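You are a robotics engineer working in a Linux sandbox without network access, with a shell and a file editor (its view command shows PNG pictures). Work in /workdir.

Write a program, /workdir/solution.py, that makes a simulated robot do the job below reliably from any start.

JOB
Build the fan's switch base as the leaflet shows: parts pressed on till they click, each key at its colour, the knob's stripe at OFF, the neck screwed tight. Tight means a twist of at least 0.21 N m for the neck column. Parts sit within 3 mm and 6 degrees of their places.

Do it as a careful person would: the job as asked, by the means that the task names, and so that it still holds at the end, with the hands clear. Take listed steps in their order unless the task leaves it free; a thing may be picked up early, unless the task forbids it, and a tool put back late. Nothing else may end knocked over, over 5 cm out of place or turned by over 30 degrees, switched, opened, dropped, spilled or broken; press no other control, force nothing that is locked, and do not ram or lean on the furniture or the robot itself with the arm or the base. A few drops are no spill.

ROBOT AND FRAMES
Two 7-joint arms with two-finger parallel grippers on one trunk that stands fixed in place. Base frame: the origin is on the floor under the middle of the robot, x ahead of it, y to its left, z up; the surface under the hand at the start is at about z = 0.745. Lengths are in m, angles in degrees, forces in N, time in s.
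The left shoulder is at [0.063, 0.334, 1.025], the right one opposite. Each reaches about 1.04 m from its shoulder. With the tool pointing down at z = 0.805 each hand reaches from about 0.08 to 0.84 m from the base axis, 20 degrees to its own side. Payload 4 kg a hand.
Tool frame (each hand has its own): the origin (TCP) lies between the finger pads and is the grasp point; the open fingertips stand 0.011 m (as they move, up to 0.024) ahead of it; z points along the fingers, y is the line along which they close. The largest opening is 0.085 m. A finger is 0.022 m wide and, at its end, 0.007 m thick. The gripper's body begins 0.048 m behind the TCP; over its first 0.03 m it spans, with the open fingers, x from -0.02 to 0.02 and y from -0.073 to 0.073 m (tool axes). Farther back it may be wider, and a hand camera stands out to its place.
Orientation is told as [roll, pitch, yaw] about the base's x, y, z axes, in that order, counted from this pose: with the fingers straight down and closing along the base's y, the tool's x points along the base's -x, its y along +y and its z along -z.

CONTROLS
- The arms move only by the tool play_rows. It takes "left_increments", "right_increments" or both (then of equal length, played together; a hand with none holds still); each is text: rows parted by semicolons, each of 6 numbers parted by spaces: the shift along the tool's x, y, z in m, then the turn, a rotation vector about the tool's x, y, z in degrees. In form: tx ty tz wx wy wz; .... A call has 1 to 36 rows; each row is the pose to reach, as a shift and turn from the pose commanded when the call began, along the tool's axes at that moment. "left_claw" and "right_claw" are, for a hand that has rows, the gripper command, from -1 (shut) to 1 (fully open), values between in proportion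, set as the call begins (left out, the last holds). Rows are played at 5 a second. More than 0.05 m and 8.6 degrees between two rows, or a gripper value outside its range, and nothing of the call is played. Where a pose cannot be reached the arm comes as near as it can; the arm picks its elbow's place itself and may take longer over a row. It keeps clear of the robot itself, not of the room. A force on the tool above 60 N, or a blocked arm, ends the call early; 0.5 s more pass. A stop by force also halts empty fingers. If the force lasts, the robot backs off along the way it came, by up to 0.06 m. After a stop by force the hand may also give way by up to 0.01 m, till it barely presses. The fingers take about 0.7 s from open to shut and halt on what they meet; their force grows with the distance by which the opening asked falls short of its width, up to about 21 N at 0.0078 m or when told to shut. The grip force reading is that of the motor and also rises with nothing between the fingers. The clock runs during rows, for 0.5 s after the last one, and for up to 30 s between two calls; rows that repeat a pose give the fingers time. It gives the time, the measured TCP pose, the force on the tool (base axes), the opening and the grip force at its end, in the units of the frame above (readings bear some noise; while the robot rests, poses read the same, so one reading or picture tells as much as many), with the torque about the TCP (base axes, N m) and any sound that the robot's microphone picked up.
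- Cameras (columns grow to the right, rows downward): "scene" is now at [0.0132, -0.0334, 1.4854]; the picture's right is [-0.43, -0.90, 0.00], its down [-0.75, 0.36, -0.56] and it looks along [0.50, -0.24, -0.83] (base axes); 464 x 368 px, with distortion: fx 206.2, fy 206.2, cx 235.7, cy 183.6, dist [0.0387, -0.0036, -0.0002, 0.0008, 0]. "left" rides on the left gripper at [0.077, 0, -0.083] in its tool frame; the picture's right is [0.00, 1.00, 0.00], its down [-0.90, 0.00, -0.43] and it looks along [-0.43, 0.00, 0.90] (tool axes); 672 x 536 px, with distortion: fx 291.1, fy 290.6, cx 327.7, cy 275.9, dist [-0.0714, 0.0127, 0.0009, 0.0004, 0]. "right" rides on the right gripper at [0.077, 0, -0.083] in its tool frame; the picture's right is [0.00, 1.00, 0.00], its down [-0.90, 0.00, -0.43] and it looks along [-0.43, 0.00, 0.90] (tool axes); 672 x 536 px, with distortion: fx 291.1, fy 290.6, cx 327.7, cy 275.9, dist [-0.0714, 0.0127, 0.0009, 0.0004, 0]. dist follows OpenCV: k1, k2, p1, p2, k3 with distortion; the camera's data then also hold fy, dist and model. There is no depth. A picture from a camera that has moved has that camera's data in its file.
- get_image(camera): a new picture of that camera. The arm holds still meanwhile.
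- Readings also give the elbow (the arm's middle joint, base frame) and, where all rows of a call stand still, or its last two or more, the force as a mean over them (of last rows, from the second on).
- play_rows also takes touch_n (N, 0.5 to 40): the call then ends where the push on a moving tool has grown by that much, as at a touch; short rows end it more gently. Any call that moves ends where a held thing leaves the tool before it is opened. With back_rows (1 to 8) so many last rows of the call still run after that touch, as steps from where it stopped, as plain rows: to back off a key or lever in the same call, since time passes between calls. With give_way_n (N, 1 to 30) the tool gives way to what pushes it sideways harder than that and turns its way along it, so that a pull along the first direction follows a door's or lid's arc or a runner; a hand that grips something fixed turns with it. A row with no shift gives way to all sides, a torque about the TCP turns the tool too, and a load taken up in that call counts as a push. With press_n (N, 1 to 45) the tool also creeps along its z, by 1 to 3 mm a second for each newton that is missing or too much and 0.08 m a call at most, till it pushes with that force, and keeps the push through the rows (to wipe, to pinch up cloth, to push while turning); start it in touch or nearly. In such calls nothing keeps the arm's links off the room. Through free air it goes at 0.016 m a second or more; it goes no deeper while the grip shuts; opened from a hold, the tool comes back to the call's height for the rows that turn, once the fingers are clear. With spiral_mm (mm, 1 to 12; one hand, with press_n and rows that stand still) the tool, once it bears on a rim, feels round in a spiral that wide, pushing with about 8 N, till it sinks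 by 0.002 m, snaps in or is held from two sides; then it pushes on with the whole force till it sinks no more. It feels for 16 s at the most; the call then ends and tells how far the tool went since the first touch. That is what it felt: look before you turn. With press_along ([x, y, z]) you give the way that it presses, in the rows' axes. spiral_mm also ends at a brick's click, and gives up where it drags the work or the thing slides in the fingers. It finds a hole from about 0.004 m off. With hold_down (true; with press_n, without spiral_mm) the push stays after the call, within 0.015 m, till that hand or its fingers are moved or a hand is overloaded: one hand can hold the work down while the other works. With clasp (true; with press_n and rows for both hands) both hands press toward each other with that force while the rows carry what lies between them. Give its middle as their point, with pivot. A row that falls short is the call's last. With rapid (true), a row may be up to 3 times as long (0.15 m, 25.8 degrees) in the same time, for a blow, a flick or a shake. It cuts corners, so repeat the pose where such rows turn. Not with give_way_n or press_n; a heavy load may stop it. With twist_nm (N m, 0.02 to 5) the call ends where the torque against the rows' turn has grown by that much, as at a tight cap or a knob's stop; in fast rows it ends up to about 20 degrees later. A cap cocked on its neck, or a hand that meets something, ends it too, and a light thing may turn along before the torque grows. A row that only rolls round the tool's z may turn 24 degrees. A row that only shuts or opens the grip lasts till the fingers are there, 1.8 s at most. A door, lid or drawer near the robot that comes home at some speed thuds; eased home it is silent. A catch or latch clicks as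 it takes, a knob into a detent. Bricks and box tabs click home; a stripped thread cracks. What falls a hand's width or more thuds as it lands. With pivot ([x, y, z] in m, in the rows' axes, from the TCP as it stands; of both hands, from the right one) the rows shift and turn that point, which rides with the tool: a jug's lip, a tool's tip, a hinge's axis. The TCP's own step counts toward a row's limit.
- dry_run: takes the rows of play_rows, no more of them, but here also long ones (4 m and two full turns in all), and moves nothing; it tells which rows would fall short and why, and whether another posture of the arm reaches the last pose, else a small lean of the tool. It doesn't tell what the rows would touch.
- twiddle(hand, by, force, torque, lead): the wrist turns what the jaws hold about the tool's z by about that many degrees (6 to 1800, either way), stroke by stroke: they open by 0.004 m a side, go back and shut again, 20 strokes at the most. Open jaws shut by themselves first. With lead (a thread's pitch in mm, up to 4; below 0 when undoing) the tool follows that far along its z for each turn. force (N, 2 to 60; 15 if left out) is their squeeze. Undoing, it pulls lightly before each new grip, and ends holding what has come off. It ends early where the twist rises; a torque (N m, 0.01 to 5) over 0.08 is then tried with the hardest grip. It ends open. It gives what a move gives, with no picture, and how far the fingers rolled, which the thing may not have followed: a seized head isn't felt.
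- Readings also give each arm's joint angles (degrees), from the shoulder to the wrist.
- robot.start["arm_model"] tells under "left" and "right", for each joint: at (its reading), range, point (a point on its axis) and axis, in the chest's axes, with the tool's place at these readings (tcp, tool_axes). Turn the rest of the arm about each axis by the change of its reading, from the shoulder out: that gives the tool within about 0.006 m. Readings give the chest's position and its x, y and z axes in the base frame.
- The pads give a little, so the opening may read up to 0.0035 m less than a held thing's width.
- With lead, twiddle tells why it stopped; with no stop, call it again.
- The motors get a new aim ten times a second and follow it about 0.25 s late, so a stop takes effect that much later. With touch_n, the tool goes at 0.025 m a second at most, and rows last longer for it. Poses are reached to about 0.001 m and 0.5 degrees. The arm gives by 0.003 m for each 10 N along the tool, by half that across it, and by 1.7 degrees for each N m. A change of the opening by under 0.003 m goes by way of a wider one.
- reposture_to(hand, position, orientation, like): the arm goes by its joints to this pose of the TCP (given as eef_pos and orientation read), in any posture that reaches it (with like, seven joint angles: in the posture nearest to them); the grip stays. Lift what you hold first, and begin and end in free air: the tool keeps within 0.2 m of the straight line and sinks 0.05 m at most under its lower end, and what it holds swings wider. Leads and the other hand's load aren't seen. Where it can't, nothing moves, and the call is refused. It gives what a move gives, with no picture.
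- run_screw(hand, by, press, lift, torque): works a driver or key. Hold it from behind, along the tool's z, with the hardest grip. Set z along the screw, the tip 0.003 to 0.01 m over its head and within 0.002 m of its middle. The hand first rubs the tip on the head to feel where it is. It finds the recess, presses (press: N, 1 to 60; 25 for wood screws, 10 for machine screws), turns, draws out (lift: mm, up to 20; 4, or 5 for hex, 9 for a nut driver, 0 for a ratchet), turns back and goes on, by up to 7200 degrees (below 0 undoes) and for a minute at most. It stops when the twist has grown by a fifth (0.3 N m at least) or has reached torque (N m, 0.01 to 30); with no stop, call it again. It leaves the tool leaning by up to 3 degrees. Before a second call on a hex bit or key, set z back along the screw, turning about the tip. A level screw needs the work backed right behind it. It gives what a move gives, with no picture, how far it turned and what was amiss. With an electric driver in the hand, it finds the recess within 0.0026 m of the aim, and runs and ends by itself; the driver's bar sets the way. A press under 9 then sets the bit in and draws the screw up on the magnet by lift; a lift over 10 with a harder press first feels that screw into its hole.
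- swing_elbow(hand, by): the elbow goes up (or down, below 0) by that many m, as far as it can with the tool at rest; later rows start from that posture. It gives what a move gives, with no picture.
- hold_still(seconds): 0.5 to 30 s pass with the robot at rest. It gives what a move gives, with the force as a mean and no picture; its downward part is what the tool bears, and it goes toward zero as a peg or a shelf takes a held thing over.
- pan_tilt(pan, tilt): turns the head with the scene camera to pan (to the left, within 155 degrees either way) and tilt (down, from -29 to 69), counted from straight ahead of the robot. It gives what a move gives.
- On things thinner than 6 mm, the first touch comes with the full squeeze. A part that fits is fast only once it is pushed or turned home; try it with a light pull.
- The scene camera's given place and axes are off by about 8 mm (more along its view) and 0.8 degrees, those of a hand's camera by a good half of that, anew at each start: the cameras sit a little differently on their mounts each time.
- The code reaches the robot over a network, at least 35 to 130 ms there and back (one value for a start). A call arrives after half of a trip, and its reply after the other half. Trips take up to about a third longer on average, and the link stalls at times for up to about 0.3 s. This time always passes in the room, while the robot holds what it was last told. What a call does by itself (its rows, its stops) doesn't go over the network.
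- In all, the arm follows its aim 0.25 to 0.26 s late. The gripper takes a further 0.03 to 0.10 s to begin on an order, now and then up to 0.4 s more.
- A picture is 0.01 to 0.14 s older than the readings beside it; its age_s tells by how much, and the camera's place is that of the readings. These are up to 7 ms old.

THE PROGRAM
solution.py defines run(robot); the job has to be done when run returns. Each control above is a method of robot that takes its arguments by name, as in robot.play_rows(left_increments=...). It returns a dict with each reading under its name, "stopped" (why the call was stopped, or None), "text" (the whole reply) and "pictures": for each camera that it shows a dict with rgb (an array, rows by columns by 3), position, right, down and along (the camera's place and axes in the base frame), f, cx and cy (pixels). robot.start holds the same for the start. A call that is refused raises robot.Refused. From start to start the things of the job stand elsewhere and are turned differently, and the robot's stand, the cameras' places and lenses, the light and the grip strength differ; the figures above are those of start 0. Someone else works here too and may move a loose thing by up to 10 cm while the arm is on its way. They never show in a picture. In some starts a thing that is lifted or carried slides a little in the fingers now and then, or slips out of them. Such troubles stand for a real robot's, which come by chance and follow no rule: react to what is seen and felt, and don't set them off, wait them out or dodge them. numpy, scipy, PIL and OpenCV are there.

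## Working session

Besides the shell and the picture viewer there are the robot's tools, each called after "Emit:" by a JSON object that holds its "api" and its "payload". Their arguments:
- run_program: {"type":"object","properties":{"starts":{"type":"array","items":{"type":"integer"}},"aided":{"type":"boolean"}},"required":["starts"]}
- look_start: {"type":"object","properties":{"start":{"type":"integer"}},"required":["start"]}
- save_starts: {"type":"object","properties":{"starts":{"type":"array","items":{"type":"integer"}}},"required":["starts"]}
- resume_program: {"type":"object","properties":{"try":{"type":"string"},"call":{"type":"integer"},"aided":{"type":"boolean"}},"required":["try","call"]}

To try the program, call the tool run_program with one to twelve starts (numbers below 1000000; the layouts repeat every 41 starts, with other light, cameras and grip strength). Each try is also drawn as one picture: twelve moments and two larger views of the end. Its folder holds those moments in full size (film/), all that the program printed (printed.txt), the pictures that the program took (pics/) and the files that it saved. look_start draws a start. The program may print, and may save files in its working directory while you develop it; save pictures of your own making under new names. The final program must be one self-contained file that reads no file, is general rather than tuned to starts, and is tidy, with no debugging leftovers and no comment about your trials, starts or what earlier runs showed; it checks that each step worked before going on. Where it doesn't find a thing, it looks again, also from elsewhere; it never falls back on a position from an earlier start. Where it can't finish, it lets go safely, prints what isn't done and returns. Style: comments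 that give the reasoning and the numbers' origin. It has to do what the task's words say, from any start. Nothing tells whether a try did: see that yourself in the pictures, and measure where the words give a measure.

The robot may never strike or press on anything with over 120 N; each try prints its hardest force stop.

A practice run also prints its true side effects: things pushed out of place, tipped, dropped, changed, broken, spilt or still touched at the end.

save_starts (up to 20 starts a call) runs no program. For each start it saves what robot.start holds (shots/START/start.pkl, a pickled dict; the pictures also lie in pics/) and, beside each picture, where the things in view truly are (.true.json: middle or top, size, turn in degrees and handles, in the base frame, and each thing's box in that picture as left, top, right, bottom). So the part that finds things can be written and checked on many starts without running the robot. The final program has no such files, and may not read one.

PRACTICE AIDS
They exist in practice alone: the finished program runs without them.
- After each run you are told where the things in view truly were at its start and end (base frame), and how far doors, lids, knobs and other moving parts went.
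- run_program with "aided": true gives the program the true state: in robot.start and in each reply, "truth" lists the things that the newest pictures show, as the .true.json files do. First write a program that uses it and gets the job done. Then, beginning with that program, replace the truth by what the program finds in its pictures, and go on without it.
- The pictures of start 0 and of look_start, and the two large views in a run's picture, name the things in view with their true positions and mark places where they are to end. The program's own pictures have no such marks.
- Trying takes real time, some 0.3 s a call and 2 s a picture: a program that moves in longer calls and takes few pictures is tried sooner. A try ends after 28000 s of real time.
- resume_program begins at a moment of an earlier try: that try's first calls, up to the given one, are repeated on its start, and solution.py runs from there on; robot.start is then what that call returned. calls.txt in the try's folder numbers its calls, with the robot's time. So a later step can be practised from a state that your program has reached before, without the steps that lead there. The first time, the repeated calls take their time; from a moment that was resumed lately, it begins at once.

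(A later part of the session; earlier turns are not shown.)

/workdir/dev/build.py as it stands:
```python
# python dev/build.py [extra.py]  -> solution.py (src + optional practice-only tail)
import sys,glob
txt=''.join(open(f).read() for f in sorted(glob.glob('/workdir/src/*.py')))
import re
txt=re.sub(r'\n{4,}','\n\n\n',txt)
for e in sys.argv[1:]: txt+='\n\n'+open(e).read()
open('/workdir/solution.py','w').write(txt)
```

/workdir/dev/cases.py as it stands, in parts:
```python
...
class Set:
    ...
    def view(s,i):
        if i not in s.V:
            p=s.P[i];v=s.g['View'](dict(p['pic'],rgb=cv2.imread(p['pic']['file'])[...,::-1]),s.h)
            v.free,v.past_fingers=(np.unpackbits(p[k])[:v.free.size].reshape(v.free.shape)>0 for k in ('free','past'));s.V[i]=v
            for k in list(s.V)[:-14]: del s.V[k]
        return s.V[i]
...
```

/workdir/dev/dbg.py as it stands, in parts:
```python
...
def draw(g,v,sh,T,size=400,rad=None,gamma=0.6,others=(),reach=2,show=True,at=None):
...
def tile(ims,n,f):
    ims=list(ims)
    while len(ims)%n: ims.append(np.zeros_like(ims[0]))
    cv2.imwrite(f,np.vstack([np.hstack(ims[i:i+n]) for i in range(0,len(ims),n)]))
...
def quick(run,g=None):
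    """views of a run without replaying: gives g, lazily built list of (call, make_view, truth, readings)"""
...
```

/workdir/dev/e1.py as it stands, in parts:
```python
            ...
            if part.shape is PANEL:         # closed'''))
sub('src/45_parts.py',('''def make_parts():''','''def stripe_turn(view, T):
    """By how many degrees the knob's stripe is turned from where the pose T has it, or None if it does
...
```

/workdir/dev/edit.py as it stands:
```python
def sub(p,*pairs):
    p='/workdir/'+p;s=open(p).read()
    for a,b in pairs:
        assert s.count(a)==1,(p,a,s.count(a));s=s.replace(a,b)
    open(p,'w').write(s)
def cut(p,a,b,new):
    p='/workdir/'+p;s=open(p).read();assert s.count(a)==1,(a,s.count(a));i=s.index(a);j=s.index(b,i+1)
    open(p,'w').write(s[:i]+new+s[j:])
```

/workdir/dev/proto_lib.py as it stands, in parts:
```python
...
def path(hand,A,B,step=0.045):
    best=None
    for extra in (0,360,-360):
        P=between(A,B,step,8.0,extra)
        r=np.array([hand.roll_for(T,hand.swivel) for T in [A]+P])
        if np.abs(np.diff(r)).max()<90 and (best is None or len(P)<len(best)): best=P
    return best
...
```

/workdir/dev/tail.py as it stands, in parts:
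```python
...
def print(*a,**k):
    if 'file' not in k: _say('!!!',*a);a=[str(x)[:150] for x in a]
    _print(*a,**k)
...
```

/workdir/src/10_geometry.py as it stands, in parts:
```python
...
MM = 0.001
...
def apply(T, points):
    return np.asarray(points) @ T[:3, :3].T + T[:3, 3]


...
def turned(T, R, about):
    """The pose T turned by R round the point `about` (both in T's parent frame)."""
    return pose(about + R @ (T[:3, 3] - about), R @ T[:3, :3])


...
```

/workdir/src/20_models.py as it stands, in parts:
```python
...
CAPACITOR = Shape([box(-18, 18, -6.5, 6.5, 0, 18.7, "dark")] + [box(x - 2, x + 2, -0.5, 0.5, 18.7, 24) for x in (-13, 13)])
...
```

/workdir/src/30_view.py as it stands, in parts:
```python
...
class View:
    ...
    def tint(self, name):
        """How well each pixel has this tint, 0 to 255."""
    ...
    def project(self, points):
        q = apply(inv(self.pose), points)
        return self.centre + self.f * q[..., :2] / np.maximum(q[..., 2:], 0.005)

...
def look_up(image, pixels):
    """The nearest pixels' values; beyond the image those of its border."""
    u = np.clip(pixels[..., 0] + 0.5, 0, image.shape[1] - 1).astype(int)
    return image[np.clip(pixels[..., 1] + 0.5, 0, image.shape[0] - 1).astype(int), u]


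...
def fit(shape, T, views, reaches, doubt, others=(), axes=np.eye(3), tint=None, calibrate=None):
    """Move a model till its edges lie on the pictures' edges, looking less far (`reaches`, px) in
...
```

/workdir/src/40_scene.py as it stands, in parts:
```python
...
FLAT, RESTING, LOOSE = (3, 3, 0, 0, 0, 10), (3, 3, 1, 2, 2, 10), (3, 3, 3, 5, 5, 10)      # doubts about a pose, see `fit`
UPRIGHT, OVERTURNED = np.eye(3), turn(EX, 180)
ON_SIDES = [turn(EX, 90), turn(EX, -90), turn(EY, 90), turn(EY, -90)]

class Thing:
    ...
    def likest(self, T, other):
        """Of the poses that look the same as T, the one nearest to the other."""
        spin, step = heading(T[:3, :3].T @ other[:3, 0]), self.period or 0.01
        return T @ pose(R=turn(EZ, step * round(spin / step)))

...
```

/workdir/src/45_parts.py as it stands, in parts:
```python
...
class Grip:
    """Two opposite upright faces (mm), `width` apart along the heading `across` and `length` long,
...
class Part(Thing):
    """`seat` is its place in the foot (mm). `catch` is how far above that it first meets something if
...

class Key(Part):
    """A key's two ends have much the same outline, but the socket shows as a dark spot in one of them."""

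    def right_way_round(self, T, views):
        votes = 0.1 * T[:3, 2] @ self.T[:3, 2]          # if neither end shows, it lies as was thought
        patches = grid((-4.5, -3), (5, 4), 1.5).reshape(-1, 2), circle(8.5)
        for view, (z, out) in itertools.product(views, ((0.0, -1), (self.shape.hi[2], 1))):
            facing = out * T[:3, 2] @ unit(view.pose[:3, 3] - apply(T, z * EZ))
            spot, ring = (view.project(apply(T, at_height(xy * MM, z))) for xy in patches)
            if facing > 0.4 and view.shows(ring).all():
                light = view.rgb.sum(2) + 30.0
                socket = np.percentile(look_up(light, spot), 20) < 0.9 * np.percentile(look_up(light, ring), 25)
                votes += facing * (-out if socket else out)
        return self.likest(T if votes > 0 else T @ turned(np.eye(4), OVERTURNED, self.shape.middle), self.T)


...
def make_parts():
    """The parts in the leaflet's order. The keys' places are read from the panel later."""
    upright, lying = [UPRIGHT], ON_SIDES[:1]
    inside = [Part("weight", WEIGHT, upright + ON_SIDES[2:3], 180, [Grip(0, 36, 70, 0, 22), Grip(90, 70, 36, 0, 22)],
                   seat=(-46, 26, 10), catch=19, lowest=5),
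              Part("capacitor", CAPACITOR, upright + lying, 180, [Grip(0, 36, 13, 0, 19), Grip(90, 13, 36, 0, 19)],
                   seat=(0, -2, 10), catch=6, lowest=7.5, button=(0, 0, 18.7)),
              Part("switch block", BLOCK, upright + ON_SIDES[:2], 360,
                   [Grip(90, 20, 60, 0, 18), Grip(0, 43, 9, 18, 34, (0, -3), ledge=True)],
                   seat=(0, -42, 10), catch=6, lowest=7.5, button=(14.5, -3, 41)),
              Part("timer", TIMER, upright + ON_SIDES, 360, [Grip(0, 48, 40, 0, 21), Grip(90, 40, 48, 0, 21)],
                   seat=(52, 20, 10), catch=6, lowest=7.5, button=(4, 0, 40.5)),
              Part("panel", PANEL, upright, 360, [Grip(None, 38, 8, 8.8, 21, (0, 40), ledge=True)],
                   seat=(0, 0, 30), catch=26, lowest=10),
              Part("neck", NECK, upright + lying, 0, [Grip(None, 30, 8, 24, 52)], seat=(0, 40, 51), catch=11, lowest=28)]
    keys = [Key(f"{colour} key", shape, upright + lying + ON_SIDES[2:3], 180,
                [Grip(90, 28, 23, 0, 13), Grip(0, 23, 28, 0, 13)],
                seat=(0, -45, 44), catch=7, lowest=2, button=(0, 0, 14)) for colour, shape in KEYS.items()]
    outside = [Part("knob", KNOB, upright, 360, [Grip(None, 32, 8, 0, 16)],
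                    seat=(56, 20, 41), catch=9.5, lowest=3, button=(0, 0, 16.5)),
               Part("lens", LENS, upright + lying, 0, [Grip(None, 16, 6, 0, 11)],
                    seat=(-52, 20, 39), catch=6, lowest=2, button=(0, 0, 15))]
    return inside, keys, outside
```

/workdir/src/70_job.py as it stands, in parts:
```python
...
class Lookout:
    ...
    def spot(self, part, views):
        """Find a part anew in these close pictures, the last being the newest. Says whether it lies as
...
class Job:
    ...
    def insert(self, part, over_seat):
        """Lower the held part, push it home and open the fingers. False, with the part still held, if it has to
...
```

```bash
cd /workdir/dev; cat > t_cap.py <<'E'
from dbg import *
g,P=quick('040_start139')
C=g['CAPACITOR']
def T_at(mid,yaw,lying):
    R=g['turn'](g['EZ'],yaw)@(g['ON_SIDES'][0] if lying else np.eye(3))
    return g['pose'](np.array(mid)/1000-R@C.middle,R)
ims=[]
for n,(mid,yaw,ly) in [(k,((777.1,-10,751.5),113.8,1)) for k in (21,22,23,24,25,29)]+[(k,((400.2,10.5,751.5),-150,1)) for k in (31,33,34)]+[(k,((400,9.5,757),30.6,0)) for k in (36,37,38)]:
    v=P[n-1][1]()
    im=draw(g,v,C,T_at(mid,yaw,ly),300,rad=0.04,show=False);cv2.putText(im,str(n),(3,14),0,0.5,(0,0,255),2);ims.append(im)
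tile(ims,4,'v.png')
E
python t_cap.py
```

```text
(no output)
```

View /workdir/dev/v.png

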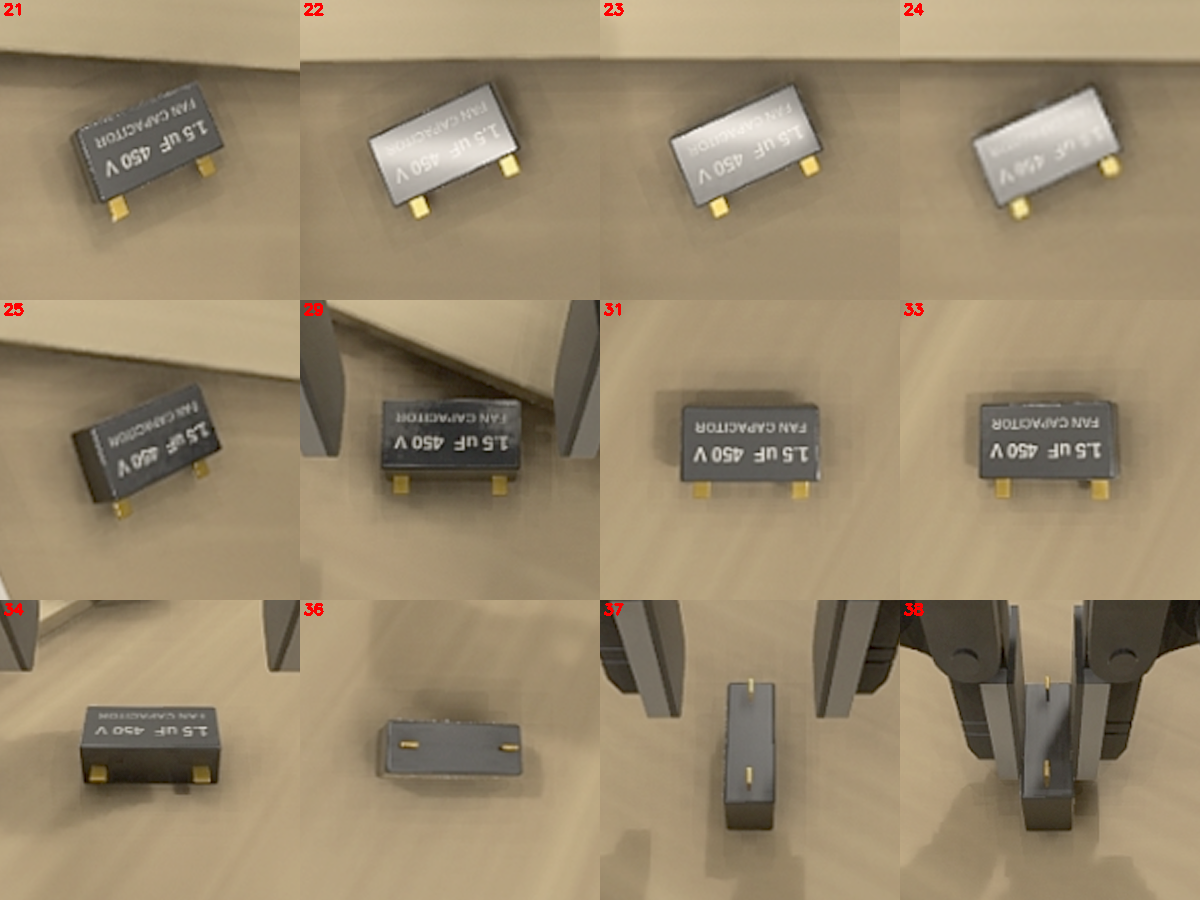

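```bash
cd /workdir/dev; cat > t_cap.py <<'E'
from dbg import *
g,P=quick('040_start139');globals().update({k:g[k] for k in 'MM turned OVERTURNED look_up apply fit RESTING FLAT'.split()})
C=g['CAPACITOR']
def T_at(mid,yaw,lying):
    R=g['turn'](g['EZ'],yaw)@(g['ON_SIDES'][0] if lying else np.eye(3))
    return g['pose'](np.array(mid)/1000-R@C.middle,R)
th=g['Thing']('c',C)
tabs = np.array([(x + dx, 0, z) for x in (-13, 13) for dx in (-1, 0, 1) for z in (20.5, 21.5, 22.5)]) * MM
for n,(mid,yaw,ly) in [(k,((777.1,-10,751.5),113.8,1)) for k in (21,22,23,24,25,29)]+[(k,((400.2,10.5,751.5),-150,1)) for k in (31,32,33,34)]+[(k,((400,9.5,757),30.6,0)) for k in (36,37)]:
    v=P[n-1][1]();T=T_at(mid,yaw,ly);O=T@turned(np.eye(4),OVERTURNED,C.solids[0].middle);o=[]
    for X in (T,O):
        Y,e=fit(C,X,[v],(3,2,1.5,1.5),RESTING);s=g['score']([g['Evidence'](v,th,[])],Y[None])[0]
        o.append(f"edges {e:.2f} col {s:.2f} tot {s+.6*e:.2f} brass {look_up(v.tint('yellow'),v.project(apply(X,tabs))).mean()/255:.2f}")
    print(n,' | '.join(o))
E
python t_cap.py
```

```text
21 edges 0.82 col 0.89 tot 1.38 brass 1.00 | edges 0.67 col 0.83 tot 1.23 brass 0.00
22 edges 0.66 col 0.28 tot 0.68 brass 0.56 | edges 0.45 col 0.21 tot 0.48 brass 0.00
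23 edges 0.72 col 0.33 tot 0.76 brass 0.94 | edges 0.56 col 0.20 tot 0.53 brass 0.00
24 edges 0.71 col 0.22 tot 0.64 brass 0.39 | edges 0.55 col 0.11 tot 0.44 brass 0.00
25 edges 0.79 col 0.88 tot 1.35 brass 0.89 | edges 0.65 col 0.84 tot 1.23 brass 0.00
29 edges 0.77 col 0.87 tot 1.34 brass 1.00 | edges 0.68 col 0.76 tot 1.17 brass 0.00
31 edges 0.77 col 0.86 tot 1.32 brass 1.00 | edges 0.63 col 0.80 tot 1.19 brass 0.00
32 edges 0.84 col 0.86 tot 1.37 brass 1.00 | edges 0.73 col 0.76 tot 1.20 brass 0.00
33 edges 0.76 col 0.85 tot 1.31 brass 1.00 | edges 0.61 col 0.80 tot 1.16 brass 0.00
34 edges 0.87 col 0.79 tot 1.31 brass 1.00 | edges 0.90 col 0.75 tot 1.30 brass 0.00
36 edges 0.77 col 0.87 tot 1.33 brass 0.04 | edges 0.76 col 0.87 tot 1.32 brass 0.00
37 edges 0.88 col 0.82 tot 1.35 brass 0.00 | edges 0.92 col 0.86 tot 1.41 brass 0.00
```

```bash
cd /workdir/dev; python - <<'E'
import sys; sys.path.insert(0,'/workdir/dev')
from edit import *
sub('src/45_parts.py',('''class Key(Part):
''','''class Capacitor(Part):
    """Fallen over, it has much the same outline both ways round, but for the two brass tabs on its top."""

    def right_way_round(self, T, views):
        tabs = np.array(list(itertools.product((-14, -13, -12, 12, 13, 14), [0], (20.5, 21.5, 22.5)))) * MM
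        other = T @ turned(np.eye(4), OVERTURNED, self.shape.solids[0].middle)
        brass = [np.mean([look_up(view.tint("yellow"), view.project(apply(each, tabs))) / 255 for view in views])
                 for each in (T, other)]
        return self.likest(other if T[2, 2] < 0.7 and brass[1] > brass[0] + 0.2 else T, self.T)


class Key(Part):
'''),('''              Part("capacitor", CAPACITOR, upright + lying, 180, [Grip(0, 36, 13, 0, 19), Grip(90, 13, 36, 0, 19)],
                   seat=(0, -2, 10)''','''              Capacitor("capacitor", CAPACITOR, upright + lying, 180, [Grip(0, 36, 13, 0, 19), Grip(90, 13, 36, 0, 19)],
                        seat=(0, -2, 10)'''))
E
cd ..; awk 'length>125 {print FILENAME": "FNR}' src/*.py; python dev/build.py dev/tail.py; cd dev; time python replay.py 040_start139 125; diff <(cut -c1-120 /tmp/rp/040_start139/steps.txt | grep -v "search\|spot" | head -150) <(cut -c1-120 ../runs/040_start139/steps.txt | grep -v "search\|spot"| head -150) | head
```

```text
weight: the arm did not get where it should (out of reach)
stopped: End('end')
real	0m40.473s
user	0m56.414s
sys	0m1.325s
```

Emit:
{"api": "run_program", "payload": {"starts": [140,142,143,144,147,149,151,152,153,157,158,160]}}

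```text
start 140: the program ran to its end; ended at 688 s after 294 calls; force stops 0; side effects: none; picture: runs/041_start140/film.png
truly, at the start (base frame, m): iron ballast weight middle [0.756, -0.088, 0.765], turned -103.0 degrees; top panel middle [0.711, -0.545, 0.764], turned -90.0 degrees; capacitor middle [0.438, -0.043, 0.757], turned 23.0 degrees; key switch block middle [0.404, -0.258, 0.765], turned 75.0 degrees; clockwork timer middle [0.811, -0.002, 0.773], turned 176.0 degrees; neck column middle [0.672, 0.024, 0.796], turned 23.0 degrees; speed key middle [0.433, -0.47, 0.752], turned -107.0 degrees; speed key middle [0.427, -0.393, 0.752], turned -65.0 degrees; speed key middle [0.473, -0.668, 0.752], turned -133.0 degrees; speed key middle [0.594, -0.468, 0.761], turned -174.0 degrees; timer knob middle [0.593, -0.204, 0.762], turned -76.0 degrees; lamp lens middle [0.472, -0.129, 0.752], turned -107.0 degrees; yellow t-shirt middle [0.611, 0.208, 0.777], its own corners (two of the hem, then the upper outer ends) [[0.59, 0.265, 0.746], [0.637, 0.215, 0.746], [0.601, 0.102, 0.749], [0.575, 0.18, 0.746]], the middle of its top edge [0.578, 0.193, 0.804], 18% lying open
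truly, at the end (base frame, m): iron ballast weight middle [0.689, -0.284, 0.775], turned -90.0 degrees; top panel middle [0.662, -0.329, 0.794], turned -90.0 degrees; capacitor middle [0.66, -0.33, 0.776], turned -91.0 degrees; key switch block middle [0.62, -0.33, 0.785], turned -90.0 degrees; clockwork timer middle [0.682, -0.382, 0.786], turned -90.0 degrees; neck column middle [0.702, -0.33, 0.847], turned -7.0 degrees; speed key middle [0.617, -0.286, 0.805], turned -89.0 degrees; speed key middle [0.617, -0.315, 0.805], turned -90.0 degrees; speed key middle [0.617, -0.344, 0.805], turned -90.0 degrees; speed key middle [0.618, -0.373, 0.805], turned -92.0 degrees; timer knob middle [0.682, -0.386, 0.805], turned -91.0 degrees; lamp lens middle [0.682, -0.277, 0.801], turned -125.0 degrees; desk fan foot middle [0.662, -0.33, 0.785], turned -90.0 degrees; switch parts board middle [0.663, -0.33, 0.749], turned -90.0 degrees
The switch base is built.

start 142: the program ran to its end; ended at 698 s after 331 calls; force stops 0; side effects: none; picture: runs/041_start142/film.png
truly, at the start (base frame, m): iron ballast weight middle [0.515, 0.035, 0.764], turned -118.0 degrees; top panel middle [0.711, -0.495, 0.764], turned -90.0 degrees; capacitor middle [0.558, -0.278, 0.766], turned -110.0 degrees; key switch block middle [0.747, -0.057, 0.774], turned 34.0 degrees; clockwork timer middle [0.471, -0.135, 0.765], turned 100.0 degrees; neck column middle [0.657, 0.074, 0.796], turned -67.0 degrees; speed key middle [0.573, -0.535, 0.761], turned -90.0 degrees; speed key middle [0.603, -0.425, 0.761], turned 147.0 degrees; speed key middle [0.599, -0.59, 0.761], turned -42.0 degrees; speed key middle [0.518, -0.498, 0.759], turned -90.0 degrees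; timer knob middle [0.492, -0.033, 0.753], turned 170.0 degrees; lamp lens middle [0.787, -0.259, 0.761], turned 57.0 degrees; desk fan foot middle [0.663, -0.28, 0.785], turned -90.0 degrees; switch parts board middle [0.663, -0.28, 0.749], turned -90.0 degrees; yellow t-shirt middle [0.611, 0.258, 0.777], its own corners (two of the hem, then the upper outer ends) [[0.59, 0.315, 0.746], [0.637, 0.265, 0.746], [0.601, 0.152, 0.749], [0.575, 0.23, 0.746]], the middle of its top edge [0.578, 0.243, 0.804], 18% lying open
truly, at the end (base frame, m): iron ballast weight middle [0.689, -0.234, 0.775], turned -90.0 degrees; top panel middle [0.664, -0.28, 0.794], turned -90.0 degrees; capacitor middle [0.662, -0.28, 0.777], turned -90.0 degrees; key switch block middle [0.621, -0.28, 0.785], turned -90.0 degrees; clockwork timer middle [0.683, -0.332, 0.786], turned -90.0 degrees; neck column middle [0.703, -0.28, 0.847], turned -119.0 degrees; speed key middle [0.618, -0.236, 0.805], turned -90.0 degrees; speed key middle [0.618, -0.265, 0.805], turned 90.0 degrees; speed key middle [0.618, -0.294, 0.805], turned -90.0 degrees; speed key middle [0.618, -0.323, 0.805], turned 90.0 degrees; timer knob middle [0.683, -0.336, 0.805], turned -91.0 degrees; lamp lens middle [0.684, -0.228, 0.801], turned 62.0 degrees; desk fan foot middle [0.663, -0.28, 0.785], turned -90.0 degrees; switch parts board middle [0.663, -0.28, 0.749], turned -90.0 degrees
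The switch base is built.

start 143: the program ran to its end; ended at 657 s after 290 calls; force stops 0; side effects: none; picture: runs/041_start143/film.png
truly, at the start (base frame, m): iron ballast weight middle [0.79, -0.062, 0.765], turned 107.0 degrees; top panel middle [0.753, -0.62, 0.764], turned -112.0 degrees; capacitor middle [0.558, -0.219, 0.762], turned 170.0 degrees; key switch block middle [0.506, -0.011, 0.755], turned 27.0 degrees; clockwork timer middle [0.632, -0.028, 0.774], turned 52.0 degrees; neck column middle [0.649, -0.112, 0.796], turned 46.0 degrees; speed key middle [0.476, -0.434, 0.752], turned 89.0 degrees; speed key middle [0.601, -0.354, 0.761], turned -41.0 degrees; speed key middle [0.507, -0.539, 0.752], turned 129.0 degrees; speed key middle [0.532, -0.437, 0.752], turned -65.0 degrees; timer knob middle [0.547, -0.126, 0.753], turned -118.0 degrees; lamp lens middle [0.527, -0.288, 0.752], turned 146.0 degrees; desk fan foot middle [0.713, -0.28, 0.785], turned -90.0 degrees; switch parts board middle [0.713, -0.28, 0.749], turned -90.0 degrees
truly, at the end (base frame, m): iron ballast weight middle [0.739, -0.234, 0.775], turned 90.0 degrees; top panel middle [0.714, -0.28, 0.794], turned -90.0 degrees; capacitor middle [0.711, -0.279, 0.777], turned 90.0 degrees; key switch block middle [0.671, -0.28, 0.785], turned -90.0 degrees; clockwork timer middle [0.733, -0.332, 0.785], turned -90.0 degrees; neck column middle [0.753, -0.28, 0.847], turned 28.0 degrees; speed key middle [0.668, -0.236, 0.805], turned 90.0 degrees; speed key middle [0.668, -0.265, 0.805], turned -90.0 degrees; speed key middle [0.668, -0.294, 0.805], turned 90.0 degrees; speed key middle [0.668, -0.323, 0.805], turned -90.0 degrees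; timer knob middle [0.733, -0.336, 0.804], turned -90.0 degrees; lamp lens middle [0.734, -0.227, 0.801], turned 136.0 degrees; desk fan foot middle [0.713, -0.28, 0.785], turned -90.0 degrees; switch parts board middle [0.713, -0.28, 0.749], turned -90.0 degrees
weight: it slipped out of the fingers
The switch base is built.

start 144: the program ran to its end; ended at 668 s after 274 calls; force stops 0; side effects: none; picture: runs/041_start144/film.png
truly, at the start (base frame, m): iron ballast weight middle [0.722, -0.083, 0.765], turned 3.0 degrees; top panel middle [0.723, -0.54, 0.764], turned -12.0 degrees; capacitor middle [0.831, -0.237, 0.766], turned 130.0 degrees; key switch block middle [0.634, 0.056, 0.774], turned -125.0 degrees; clockwork timer middle [0.76, 0.027, 0.774], turned -168.0 degrees; neck column middle [0.519, -0.155, 0.787], turned 39.0 degrees; speed key middle [0.486, -0.474, 0.752], turned 14.0 degrees; speed key middle [0.58, -0.409, 0.761], turned 69.0 degrees; speed key middle [0.607, -0.672, 0.752], turned 133.0 degrees; speed key middle [0.555, -0.556, 0.752], turned 73.0 degrees; timer knob middle [0.59, -0.242, 0.762], turned -57.0 degrees; lamp lens middle [0.53, -0.269, 0.752], turned 72.0 degrees
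truly, at the end (base frame, m): iron ballast weight middle [0.737, -0.235, 0.775], turned -91.0 degrees; top panel middle [0.712, -0.281, 0.794], turned -90.0 degrees; capacitor middle [0.71, -0.281, 0.777], turned 90.0 degrees; key switch block middle [0.67, -0.281, 0.785], turned -90.0 degrees; clockwork timer middle [0.732, -0.333, 0.785], turned -90.0 degrees; neck column middle [0.752, -0.281, 0.847], turned -5.0 degrees; speed key middle [0.667, -0.238, 0.805], turned 91.0 degrees; speed key middle [0.667, -0.267, 0.805], turned 90.0 degrees; speed key middle [0.667, -0.296, 0.805], turned 90.0 degrees; speed key middle [0.667, -0.325, 0.805], turned 90.0 degrees; timer knob middle [0.732, -0.337, 0.804], turned -90.0 degrees; lamp lens middle [0.732, -0.229, 0.801], turned 73.0 degrees; desk fan foot middle [0.712, -0.281, 0.785], turned -90.0 degrees; switch parts board middle [0.713, -0.28, 0.749], turned -90.0 degrees
weight: it is no longer where it was
The switch base is built.

start 147: the program ran to its end; ended at 728 s after 332 calls; force stops 0; side effects: none; picture: runs/041_start147/film.png
truly, at the start (base frame, m): iron ballast weight middle [0.557, -0.093, 0.765], turned 55.0 degrees; top panel middle [0.661, -0.495, 0.764], turned -90.0 degrees; capacitor middle [0.486, 0.033, 0.766], turned -30.0 degrees; key switch block middle [0.457, -0.103, 0.772], turned -113.0 degrees; clockwork timer middle [0.735, 0.052, 0.774], turned 157.0 degrees; neck column middle [0.657, 0.133, 0.787], turned -56.0 degrees; speed key middle [0.484, -0.523, 0.761], turned 17.0 degrees; speed key middle [0.497, -0.357, 0.761], turned 87.0 degrees; speed key middle [0.566, -0.622, 0.761], turned 59.0 degrees; speed key middle [0.553, -0.505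, 0.761], turned 105.0 degrees; timer knob middle [0.724, -0.066, 0.762], turned 53.0 degrees; lamp lens middle [0.63, -0.035, 0.761], turned -161.0 degrees; desk fan foot middle [0.613, -0.28, 0.785], turned -90.0 degrees; switch parts board middle [0.613, -0.28, 0.749], turned -90.0 degrees; yellow t-shirt middle [0.561, 0.258, 0.777], its own corners (two of the hem, then the upper outer ends) [[0.54, 0.315, 0.746], [0.587, 0.265, 0.746], [0.551, 0.152, 0.749], [0.525, 0.23, 0.746]], the middle of its top edge [0.528, 0.243, 0.804], 18% lying open
truly, at the end (base frame, m): iron ballast weight middle [0.639, -0.234, 0.775], turned 90.0 degrees; top panel middle [0.614, -0.28, 0.794], turned -90.0 degrees; capacitor middle [0.611, -0.28, 0.776], turned -90.0 degrees; key switch block middle [0.571, -0.28, 0.785], turned -90.0 degrees; clockwork timer middle [0.633, -0.331, 0.785], turned -90.0 degrees; neck column middle [0.653, -0.28, 0.847], turned -100.0 degrees; speed key middle [0.568, -0.236, 0.805], turned 89.0 degrees; speed key middle [0.568, -0.265, 0.805], turned 90.0 degrees; speed key middle [0.568, -0.294, 0.805], turned 90.0 degrees; speed key middle [0.568, -0.323, 0.805], turned 90.0 degrees; timer knob middle [0.633, -0.335, 0.805], turned -90.0 degrees; lamp lens middle [0.634, -0.228, 0.801], turned 167.0 degrees; desk fan foot middle [0.613, -0.28, 0.785], turned -90.0 degrees; switch parts board middle [0.613, -0.28, 0.749], turned -90.0 degrees; yellow t-shirt middle [0.561, 0.258, 0.777], its own corners (two of the hem, then the upper outer ends) [[0.54, 0.315, 0.746], [0.587, 0.265, 0.746], [0.551, 0.152, 0.749], [0.525, 0.23, 0.746]], the middle of its top edge [0.528, 0.243, 0.804], 18% lying open
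panel: it slipped out of the fingers
The switch base is built.

start 149: the program ran to its end; ended at 844 s after 373 calls; force stops 0; side effects: none; picture: runs/041_start149/film.png
truly, at the start (base frame, m): iron ballast weight middle [0.561, 0.107, 0.756], turned 93.0 degrees; top panel middle [0.66, -0.551, 0.764], turned -91.0 degrees; capacitor middle [0.786, -0.026, 0.757], turned 100.0 degrees; key switch block middle [0.554, -0.017, 0.774], turned 148.0 degrees; clockwork timer middle [0.641, -0.12, 0.774], turned -103.0 degrees; neck column middle [0.442, -0.007, 0.787], turned -121.0 degrees; speed key middle [0.465, -0.546, 0.758], turned -69.0 degrees; speed key middle [0.653, -0.407, 0.761], turned 4.0 degrees; speed key middle [0.401, -0.505, 0.752], turned 77.0 degrees; speed key middle [0.507, -0.466, 0.761], turned 101.0 degrees; timer knob middle [0.493, -0.12, 0.762], turned -120.0 degrees; lamp lens middle [0.422, -0.276, 0.753], turned -82.0 degrees; desk fan foot middle [0.613, -0.28, 0.785], turned -90.0 degrees; switch parts board middle [0.613, -0.28, 0.749], turned -90.0 degrees
truly, at the end (base frame, m): iron ballast weight middle [0.639, -0.237, 0.775], turned 89.0 degrees; top panel middle [0.613, -0.282, 0.794], turned -91.0 degrees; capacitor middle [0.611, -0.282, 0.776], turned 89.0 degrees; key switch block middle [0.571, -0.282, 0.785], turned -90.0 degrees; clockwork timer middle [0.633, -0.334, 0.786], turned -91.0 degrees; neck column middle [0.653, -0.283, 0.847], turned 174.0 degrees; speed key middle [0.568, -0.238, 0.805], turned -90.0 degrees; speed key middle [0.568, -0.267, 0.805], turned 90.0 degrees; speed key middle [0.568, -0.296, 0.805], turned 90.0 degrees; speed key middle [0.568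, -0.325, 0.805], turned 89.0 degrees; timer knob middle [0.633, -0.338, 0.805], turned -89.0 degrees; lamp lens middle [0.634, -0.23, 0.801], turned 100.0 degrees; desk fan foot middle [0.613, -0.282, 0.785], turned -91.0 degrees; switch parts board middle [0.613, -0.28, 0.749], turned -90.0 degrees; yellow t-shirt middle [0.561, 0.258, 0.777], its own corners (two of the hem, then the upper outer ends) [[0.54, 0.315, 0.746], [0.587, 0.265, 0.746], [0.551, 0.152, 0.749], [0.525, 0.23, 0.746]], the middle of its top edge [0.528, 0.243, 0.804], 18% lying open
capacitor: it slipped out of the fingers
lens: it slipped out of the fingers
The switch base is built.

start 151: the program ran to its end; ended at 699 s after 304 calls; force stops 0; side effects: none; picture: runs/041_start151/film.png
truly, at the start (base frame, m): iron ballast weight middle [0.813, -0.018, 0.765], turned -9.0 degrees; top panel middle [0.672, -0.646, 0.764], turned -97.0 degrees; capacitor middle [0.521, -0.116, 0.757], turned -44.0 degrees; key switch block middle [0.728, -0.034, 0.774], turned -113.0 degrees; clockwork timer middle [0.688, 0.069, 0.774], turned 19.0 degrees; neck column middle [0.518, -0.192, 0.787], turned 8.0 degrees; speed key middle [0.482, -0.515, 0.752], turned 131.0 degrees; speed key middle [0.577, -0.335, 0.761], turned 110.0 degrees; speed key middle [0.482, -0.582, 0.752], turned 18.0 degrees; speed key middle [0.565, -0.445, 0.758], turned 151.0 degrees; timer knob middle [0.52, 0.007, 0.753], turned 94.0 degrees; lamp lens middle [0.53, -0.248, 0.752], turned 30.0 degrees; yellow t-shirt middle [0.661, 0.258, 0.777], its own corners (two of the hem, then the upper outer ends) [[0.64, 0.315, 0.746], [0.687, 0.265, 0.746], [0.651, 0.152, 0.749], [0.625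, 0.23, 0.746]], the middle of its top edge [0.628, 0.243, 0.804], 18% lying open; desk fan foot middle [0.713, -0.28, 0.785], turned -90.0 degrees; switch parts board middle [0.713, -0.28, 0.749], turned -90.0 degrees
truly, at the end (base frame, m): iron ballast weight middle [0.74, -0.234, 0.775], turned -91.0 degrees; top panel middle [0.714, -0.281, 0.794], turned -90.0 degrees; capacitor middle [0.712, -0.28, 0.777], turned -90.0 degrees; key switch block middle [0.671, -0.28, 0.785], turned -90.0 degrees; clockwork timer middle [0.734, -0.332, 0.785], turned -90.0 degrees; neck column middle [0.753, -0.28, 0.847], turned -18.0 degrees; speed key middle [0.668, -0.237, 0.805], turned 90.0 degrees; speed key middle [0.668, -0.266, 0.805], turned 90.0 degrees; speed key middle [0.668, -0.295, 0.805], turned 90.0 degrees; speed key middle [0.668, -0.324, 0.805], turned -90.0 degrees; timer knob middle [0.734, -0.336, 0.804], turned -90.0 degrees; lamp lens middle [0.734, -0.229, 0.801], turned 26.0 degrees; desk fan foot middle [0.713, -0.28, 0.785], turned -90.0 degrees; switch parts board middle [0.713, -0.28, 0.749], turned -90.0 degrees
The switch base is built.

start 152: the program ran to its end; ended at 638 s after 280 calls; force stops 0; side effects: none; picture: runs/041_start152/film.png
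truly, at the start (base frame, m): iron ballast weight middle [0.767, -0.019, 0.762], turned -22.0 degrees; top panel middle [0.673, -0.602, 0.764], turned -97.0 degrees; capacitor middle [0.535, 0.071, 0.766], turned 173.0 degrees; key switch block middle [0.505, 0.029, 0.774], turned 173.0 degrees; clockwork timer middle [0.606, 0.1, 0.77], turned 14.0 degrees; neck column middle [0.347, -0.22, 0.787], turned 58.0 degrees; speed key middle [0.537, -0.532, 0.761], turned -116.0 degrees; speed key middle [0.424, -0.371, 0.752], turned 76.0 degrees; speed key middle [0.55, -0.68, 0.752], turned 165.0 degrees; speed key middle [0.548, -0.474, 0.761], turned -143.0 degrees; timer knob middle [0.569, -0.122, 0.762], turned 167.0 degrees; lamp lens middle [0.637, -0.083, 0.761], turned -107.0 degrees; desk fan foot middle [0.613, -0.28, 0.785], turned -90.0 degrees; yellow t-shirt middle [0.561, 0.258, 0.777], its own corners (two of the hem, then the upper outer ends) [[0.54, 0.315, 0.746], [0.587, 0.265, 0.746], [0.551, 0.152, 0.749], [0.525, 0.23, 0.746]], the middle of its top edge [0.528, 0.243, 0.804], 18% lying open; switch parts board middle [0.613, -0.28, 0.749], turned -90.0 degrees
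truly, at the end (base frame, m): iron ballast weight middle [0.639, -0.234, 0.775], turned -90.0 degrees; top panel middle [0.613, -0.281, 0.794], turned -90.0 degrees; capacitor middle [0.611, -0.28, 0.776], turned 90.0 degrees; key switch block middle [0.571, -0.28, 0.785], turned -90.0 degrees; clockwork timer middle [0.633, -0.332, 0.785], turned -90.0 degrees; neck column middle [0.653, -0.28, 0.847], turned 42.0 degrees; speed key middle [0.568, -0.237, 0.805], turned -90.0 degrees; speed key middle [0.568, -0.266, 0.805], turned 89.0 degrees; speed key middle [0.568, -0.295, 0.805], turned -90.0 degrees; speed key middle [0.568, -0.324, 0.805], turned -90.0 degrees; timer knob middle [0.632, -0.336, 0.804], turned -90.0 degrees; lamp lens middle [0.633, -0.229, 0.801], turned -109.0 degrees; desk fan foot middle [0.613, -0.28, 0.785], turned -90.0 degrees; switch parts board middle [0.613, -0.28, 0.749], turned -90.0 degrees; yellow t-shirt middle [0.561, 0.258, 0.777], its own corners (two of the hem, then the upper outer ends) [[0.54, 0.315, 0.746], [0.587, 0.265, 0.746], [0.551, 0.152, 0.749], [0.525, 0.23, 0.746]], the middle of its top edge [0.528, 0.243, 0.804], 18% lying open
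The switch base is built.

start 153: the program ran to its end; ended at 745 s after 331 calls; force stops 0; side effects: none; picture: runs/041_start153/film.png
truly, at the start (base frame, m): iron ballast weight middle [0.583, -0.202, 0.765], turned 35.0 degrees; top panel middle [0.789, -0.591, 0.763], turned 6.0 degrees; capacitor middle [0.746, 0.106, 0.751], turned -41.0 degrees; key switch block middle [0.725, -0.14, 0.774], turned 16.0 degrees; clockwork timer middle [0.961, 0.002, 0.765], turned 84.0 degrees; neck column middle [0.58, -0.01, 0.796], turned -108.0 degrees; speed key middle [0.485, -0.51, 0.752], turned 77.0 degrees; speed key middle [0.576, -0.431, 0.761], turned -7.0 degrees; speed key middle [0.607, -0.633, 0.761], turned 42.0 degrees; speed key middle [0.675, -0.461, 0.761], turned 129.0 degrees; timer knob middle [0.521, -0.126, 0.753], turned -118.0 degrees; lamp lens middle [0.75, 0.035, 0.761], turned 82.0 degrees
truly, at the end (base frame, m): iron ballast weight middle [0.74, -0.234, 0.775], turned -90.0 degrees; top panel middle [0.714, -0.281, 0.794], turned -90.0 degrees; capacitor middle [0.711, -0.28, 0.776], turned -90.0 degrees; key switch block middle [0.671, -0.28, 0.785], turned -90.0 degrees; clockwork timer middle [0.733, -0.332, 0.785], turned -90.0 degrees; neck column middle [0.753, -0.28, 0.847], turned -155.0 degrees; speed key middle [0.669, -0.237, 0.805], turned 90.0 degrees; speed key middle [0.668, -0.266, 0.805], turned 90.0 degrees; speed key middle [0.668, -0.295, 0.805], turned 90.0 degrees; speed key middle [0.668, -0.324, 0.805], turned 90.0 degrees; timer knob middle [0.733, -0.336, 0.804], turned -90.0 degrees; lamp lens middle [0.734, -0.229, 0.801], turned 89.0 degrees; desk fan foot middle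 [0.713, -0.28, 0.785], turned -90.0 degrees; switch parts board middle [0.713, -0.28, 0.749], turned -90.0 degrees
The switch base is built.

start 157: the program ran to its end; ended at 734 s after 335 calls; force stops 0; side effects: none; picture: runs/041_start157/film.png
truly, at the start (base frame, m): iron ballast weight middle [0.63, -0.043, 0.765], turned -41.0 degrees; top panel middle [0.661, -0.495, 0.764], turned -90.0 degrees; capacitor middle [0.736, -0.358, 0.766], turned 3.0 degrees; key switch block middle [0.504, 0.051, 0.774], turned 152.0 degrees; clockwork timer middle [0.43, -0.117, 0.765], turned -75.0 degrees; neck column middle [0.666, 0.065, 0.796], turned 121.0 degrees; speed key middle [0.531, -0.583, 0.761], turned -141.0 degrees; speed key middle [0.552, -0.398, 0.761], turned 160.0 degrees; speed key middle [0.395, -0.657, 0.752], turned 18.0 degrees; speed key middle [0.478, -0.439, 0.761], turned 78.0 degrees; timer knob middle [0.549, -0.146, 0.762], turned -72.0 degrees; lamp lens middle [0.733, 0.031, 0.761], turned -130.0 degrees; desk fan foot middle [0.613, -0.28, 0.785], turned -90.0 degrees; switch parts board middle [0.613, -0.28, 0.749], turned -90.0 degrees; yellow t-shirt middle [0.561, 0.258, 0.777], its own corners (two of the hem, then the upper outer ends) [[0.54, 0.315, 0.746], [0.587, 0.265, 0.746], [0.551, 0.152, 0.749], [0.525, 0.23, 0.746]], the middle of its top edge [0.528, 0.243, 0.804], 18% lying open
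truly, at the end (base frame, m): iron ballast weight middle [0.64, -0.234, 0.775], turned -90.0 degrees; top panel middle [0.614, -0.281, 0.794], turned -90.0 degrees; capacitor middle [0.612, -0.28, 0.776], turned 90.0 degrees; key switch block middle [0.572, -0.28, 0.785], turned -90.0 degrees; clockwork timer middle [0.634, -0.332, 0.785], turned -90.0 degrees; neck column middle [0.654, -0.28, 0.847], turned 70.0 degrees; speed key middle [0.569, -0.237, 0.805], turned -90.0 degrees; speed key middle [0.569, -0.266, 0.805], turned -90.0 degrees; speed key middle [0.569, -0.295, 0.805], turned 90.0 degrees; speed key middle [0.569, -0.324, 0.805], turned 90.0 degrees; timer knob middle [0.634, -0.336, 0.804], turned -90.0 degrees; lamp lens middle [0.635, -0.229, 0.801], turned -125.0 degrees; desk fan foot middle [0.614, -0.28, 0.785], turned -90.0 degrees; switch parts board middle [0.613, -0.28, 0.749], turned -90.0 degrees; yellow t-shirt middle [0.561, 0.258, 0.777], its own corners (two of the hem, then the upper outer ends) [[0.54, 0.315, 0.746], [0.587, 0.265, 0.746], [0.551, 0.152, 0.749], [0.525, 0.23, 0.746]], the middle of its top edge [0.528, 0.243, 0.804], 18% lying open
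weight: it is no longer where it was
The switch base is built.

start 158: the program ran to its end; ended at 677 s after 273 calls; force stops 0; side effects: none; picture: runs/041_start158/film.png
truly, at the start (base frame, m): iron ballast weight middle [0.476, -0.009, 0.765], turned 91.0 degrees; top panel middle [0.653, -0.599, 0.764], turned -93.0 degrees; capacitor middle [0.704, 0.032, 0.766], turned -165.0 degrees; key switch block middle [0.744, -0.024, 0.774], turned 164.0 degrees; clockwork timer middle [0.532, -0.1, 0.774], turned -97.0 degrees; neck column middle [0.431, -0.152, 0.787], turned -140.0 degrees; speed key middle [0.467, -0.465, 0.758], turned 18.0 degrees; speed key middle [0.406, -0.318, 0.752], turned -147.0 degrees; speed key middle [0.491, -0.596, 0.761], turned -54.0 degrees; speed key middle [0.542, -0.41, 0.761], turned 103.0 degrees; timer knob middle [0.727, -0.256, 0.762], turned 96.0 degrees; lamp lens middle [0.425, -0.232, 0.752], turned 39.0 degrees; yellow t-shirt middle [0.561, 0.258, 0.777], its own corners (two of the hem, then the upper outer ends) [[0.54, 0.315, 0.746], [0.587, 0.265, 0.746], [0.551, 0.152, 0.749], [0.525, 0.23, 0.746]], the middle of its top edge [0.528, 0.243, 0.804], 18% lying open; desk fan foot middle [0.613, -0.28, 0.785], turned -90.0 degrees; switch parts board middle [0.613, -0.28, 0.749], turned -90.0 degrees
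truly, at the end (base frame, m): iron ballast weight middle [0.64, -0.236, 0.775], turned 90.0 degrees; top panel middle [0.613, -0.281, 0.794], turned -91.0 degrees; capacitor middle [0.611, -0.281, 0.776], turned 89.0 degrees; key switch block middle [0.571, -0.28, 0.785], turned -91.0 degrees; clockwork timer middle [0.632, -0.334, 0.785], turned -91.0 degrees; neck column middle [0.653, -0.282, 0.847], turned -178.0 degrees; speed key middle [0.569, -0.237, 0.805], turned 89.0 degrees; speed key middle [0.568, -0.266, 0.805], turned -91.0 degrees; speed key middle [0.567, -0.295, 0.805], turned -92.0 degrees; speed key middle [0.567, -0.324, 0.805], turned 89.0 degrees; timer knob middle [0.632, -0.338, 0.804], turned -92.0 degrees; lamp lens middle [0.634, -0.229, 0.801], turned 28.0 degrees; desk fan foot middle [0.613, -0.281, 0.785], turned -91.0 degrees; switch parts board middle [0.613, -0.28, 0.749], turned -90.0 degrees; yellow t-shirt middle [0.561, 0.258, 0.777], its own corners (two of the hem, then the upper outer ends) [[0.54, 0.315, 0.746], [0.587, 0.265, 0.746], [0.551, 0.152, 0.749], [0.525, 0.23, 0.746]], the middle of its top edge [0.528, 0.243, 0.804], 18% lying open
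The switch base is built.

start 160: the program ran to its end; ended at 718 s after 316 calls; force stops 0; side effects: none; picture: runs/041_start160/film.png
truly, at the start (base frame, m): iron ballast weight middle [0.424, -0.173, 0.756], turned -3.0 degrees; top panel middle [0.661, -0.495, 0.764], turned -90.0 degrees; capacitor middle [0.752, 0.048, 0.766], turned -49.0 degrees; key switch block middle [0.708, -0.059, 0.774], turned -130.0 degrees; clockwork timer middle [0.517, 0.072, 0.774], turned 137.0 degrees; neck column middle [0.681, 0.042, 0.796], turned 109.0 degrees; speed key middle [0.505, -0.528, 0.761], turned -180.0 degrees; speed key middle [0.445, -0.406, 0.752], turned -159.0 degrees; speed key middle [0.383, -0.638, 0.752], turned -41.0 degrees; speed key middle [0.547, -0.414, 0.761], turned 47.0 degrees; timer knob middle [0.733, -0.15, 0.762], turned 29.0 degrees; lamp lens middle [0.562, -0.063, 0.761], turned 174.0 degrees; desk fan foot middle [0.613, -0.28, 0.785], turned -90.0 degrees; switch parts board middle [0.613, -0.28, 0.749], turned -90.0 degrees; yellow t-shirt middle [0.561, 0.258, 0.777], its own corners (two of the hem, then the upper outer ends) [[0.54, 0.315, 0.746], [0.587, 0.265, 0.746], [0.551, 0.152, 0.749], [0.525, 0.23, 0.746]], the middle of its top edge [0.528, 0.243, 0.804], 18% lying open
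truly, at the end (base frame, m): iron ballast weight middle [0.639, -0.235, 0.775], turned -90.0 degrees; top panel middle [0.613, -0.281, 0.794], turned -91.0 degrees; capacitor middle [0.611, -0.281, 0.776], turned -91.0 degrees; key switch block middle [0.57, -0.28, 0.785], turned -91.0 degrees; clockwork timer middle [0.632, -0.333, 0.785], turned -91.0 degrees; neck column middle [0.652, -0.281, 0.847], turned 50.0 degrees; speed key middle [0.568, -0.237, 0.805], turned -90.0 degrees; speed key middle [0.568, -0.266, 0.805], turned -91.0 degrees; speed key middle [0.567, -0.295, 0.805], turned -91.0 degrees; speed key middle [0.567, -0.324, 0.805], turned 90.0 degrees; timer knob middle [0.632, -0.337, 0.804], turned -91.0 degrees; lamp lens middle [0.633, -0.229, 0.801], turned 177.0 degrees; desk fan foot middle [0.612, -0.281, 0.785], turned -91.0 degrees; switch parts board middle [0.613, -0.28, 0.749], turned -90.0 degrees; yellow t-shirt middle [0.561, 0.258, 0.777], its own corners (two of the hem, then the upper outer ends) [[0.54, 0.315, 0.746], [0.587, 0.265, 0.746], [0.551, 0.152, 0.749], [0.525, 0.23, 0.746]], the middle of its top edge [0.528, 0.243, 0.804], 18% lying open
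The switch base is built.
```

```bash
cd /workdir; rm -rf dev/bak/src_041; cp -r src dev/bak/src_041; ls runs | tail -14; for r in runs/041_*; do echo $r $(grep -c "spot.*None" $r/steps.txt) lost, $(grep -c "hold ok=False" $r/steps.txt) holdbad, $(grep -c "sink False\|peck False" $r/steps.txt) sinkbad, $(grep -c "pop" $r/steps.txt) pops, $(grep -c "press_home" $r/steps.txt) presshome, $(grep -c "put_down" $r/steps.txt) putdowns, $(grep twidd $r/steps.txt | grep -o "rolled': [0-9.]*" | awk '{s+=$2} END{print s}') deg $(grep -c "twist at the wrist rose" $r/steps.txt); done
```

```text
040_start139
040_start155
041_start140
041_start142
041_start143
041_start144
041_start147
041_start149
041_start151
041_start152
041_start153
041_start157
041_start158
041_start160
runs/041_start140 0 lost, 1 holdbad, 0 sinkbad, 0 pops, 0 presshome, 4 putdowns, 1430 deg 1
runs/041_start142 0 lost, 2 holdbad, 0 sinkbad, 0 pops, 0 presshome, 7 putdowns, 1456 deg 1
runs/041_start143 0 lost, 0 holdbad, 0 sinkbad, 0 pops, 0 presshome, 4 putdowns, 1445 deg 1
runs/041_start144 0 lost, 0 holdbad, 0 sinkbad, 0 pops, 0 presshome, 3 putdowns, 1451 deg 1
runs/041_start147 0 lost, 3 holdbad, 0 sinkbad, 1 pops, 0 presshome, 6 putdowns, 1445 deg 1
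runs/041_start149 0 lost, 1 holdbad, 0 sinkbad, 2 pops, 0 presshome, 6 putdowns, 1446 deg 1
runs/041_start151 0 lost, 0 holdbad, 0 sinkbad, 0 pops, 0 presshome, 5 putdowns, 1431 deg 1
runs/041_start152 0 lost, 2 holdbad, 0 sinkbad, 0 pops, 0 presshome, 4 putdowns, 1430 deg 1
runs/041_start153 0 lost, 0 holdbad, 0 sinkbad, 0 pops, 0 presshome, 6 putdowns, 1425 deg 1
runs/041_start157 1 lost, 2 holdbad, 0 sinkbad, 0 pops, 0 presshome, 6 putdowns, 1451 deg 1
runs/041_start158 0 lost, 0 holdbad, 0 sinkbad, 0 pops, 0 presshome, 3 putdowns, 1430 deg 1
runs/041_start160 0 lost, 3 holdbad, 0 sinkbad, 0 pops, 0 presshome, 6 putdowns, 1446 deg 1
```

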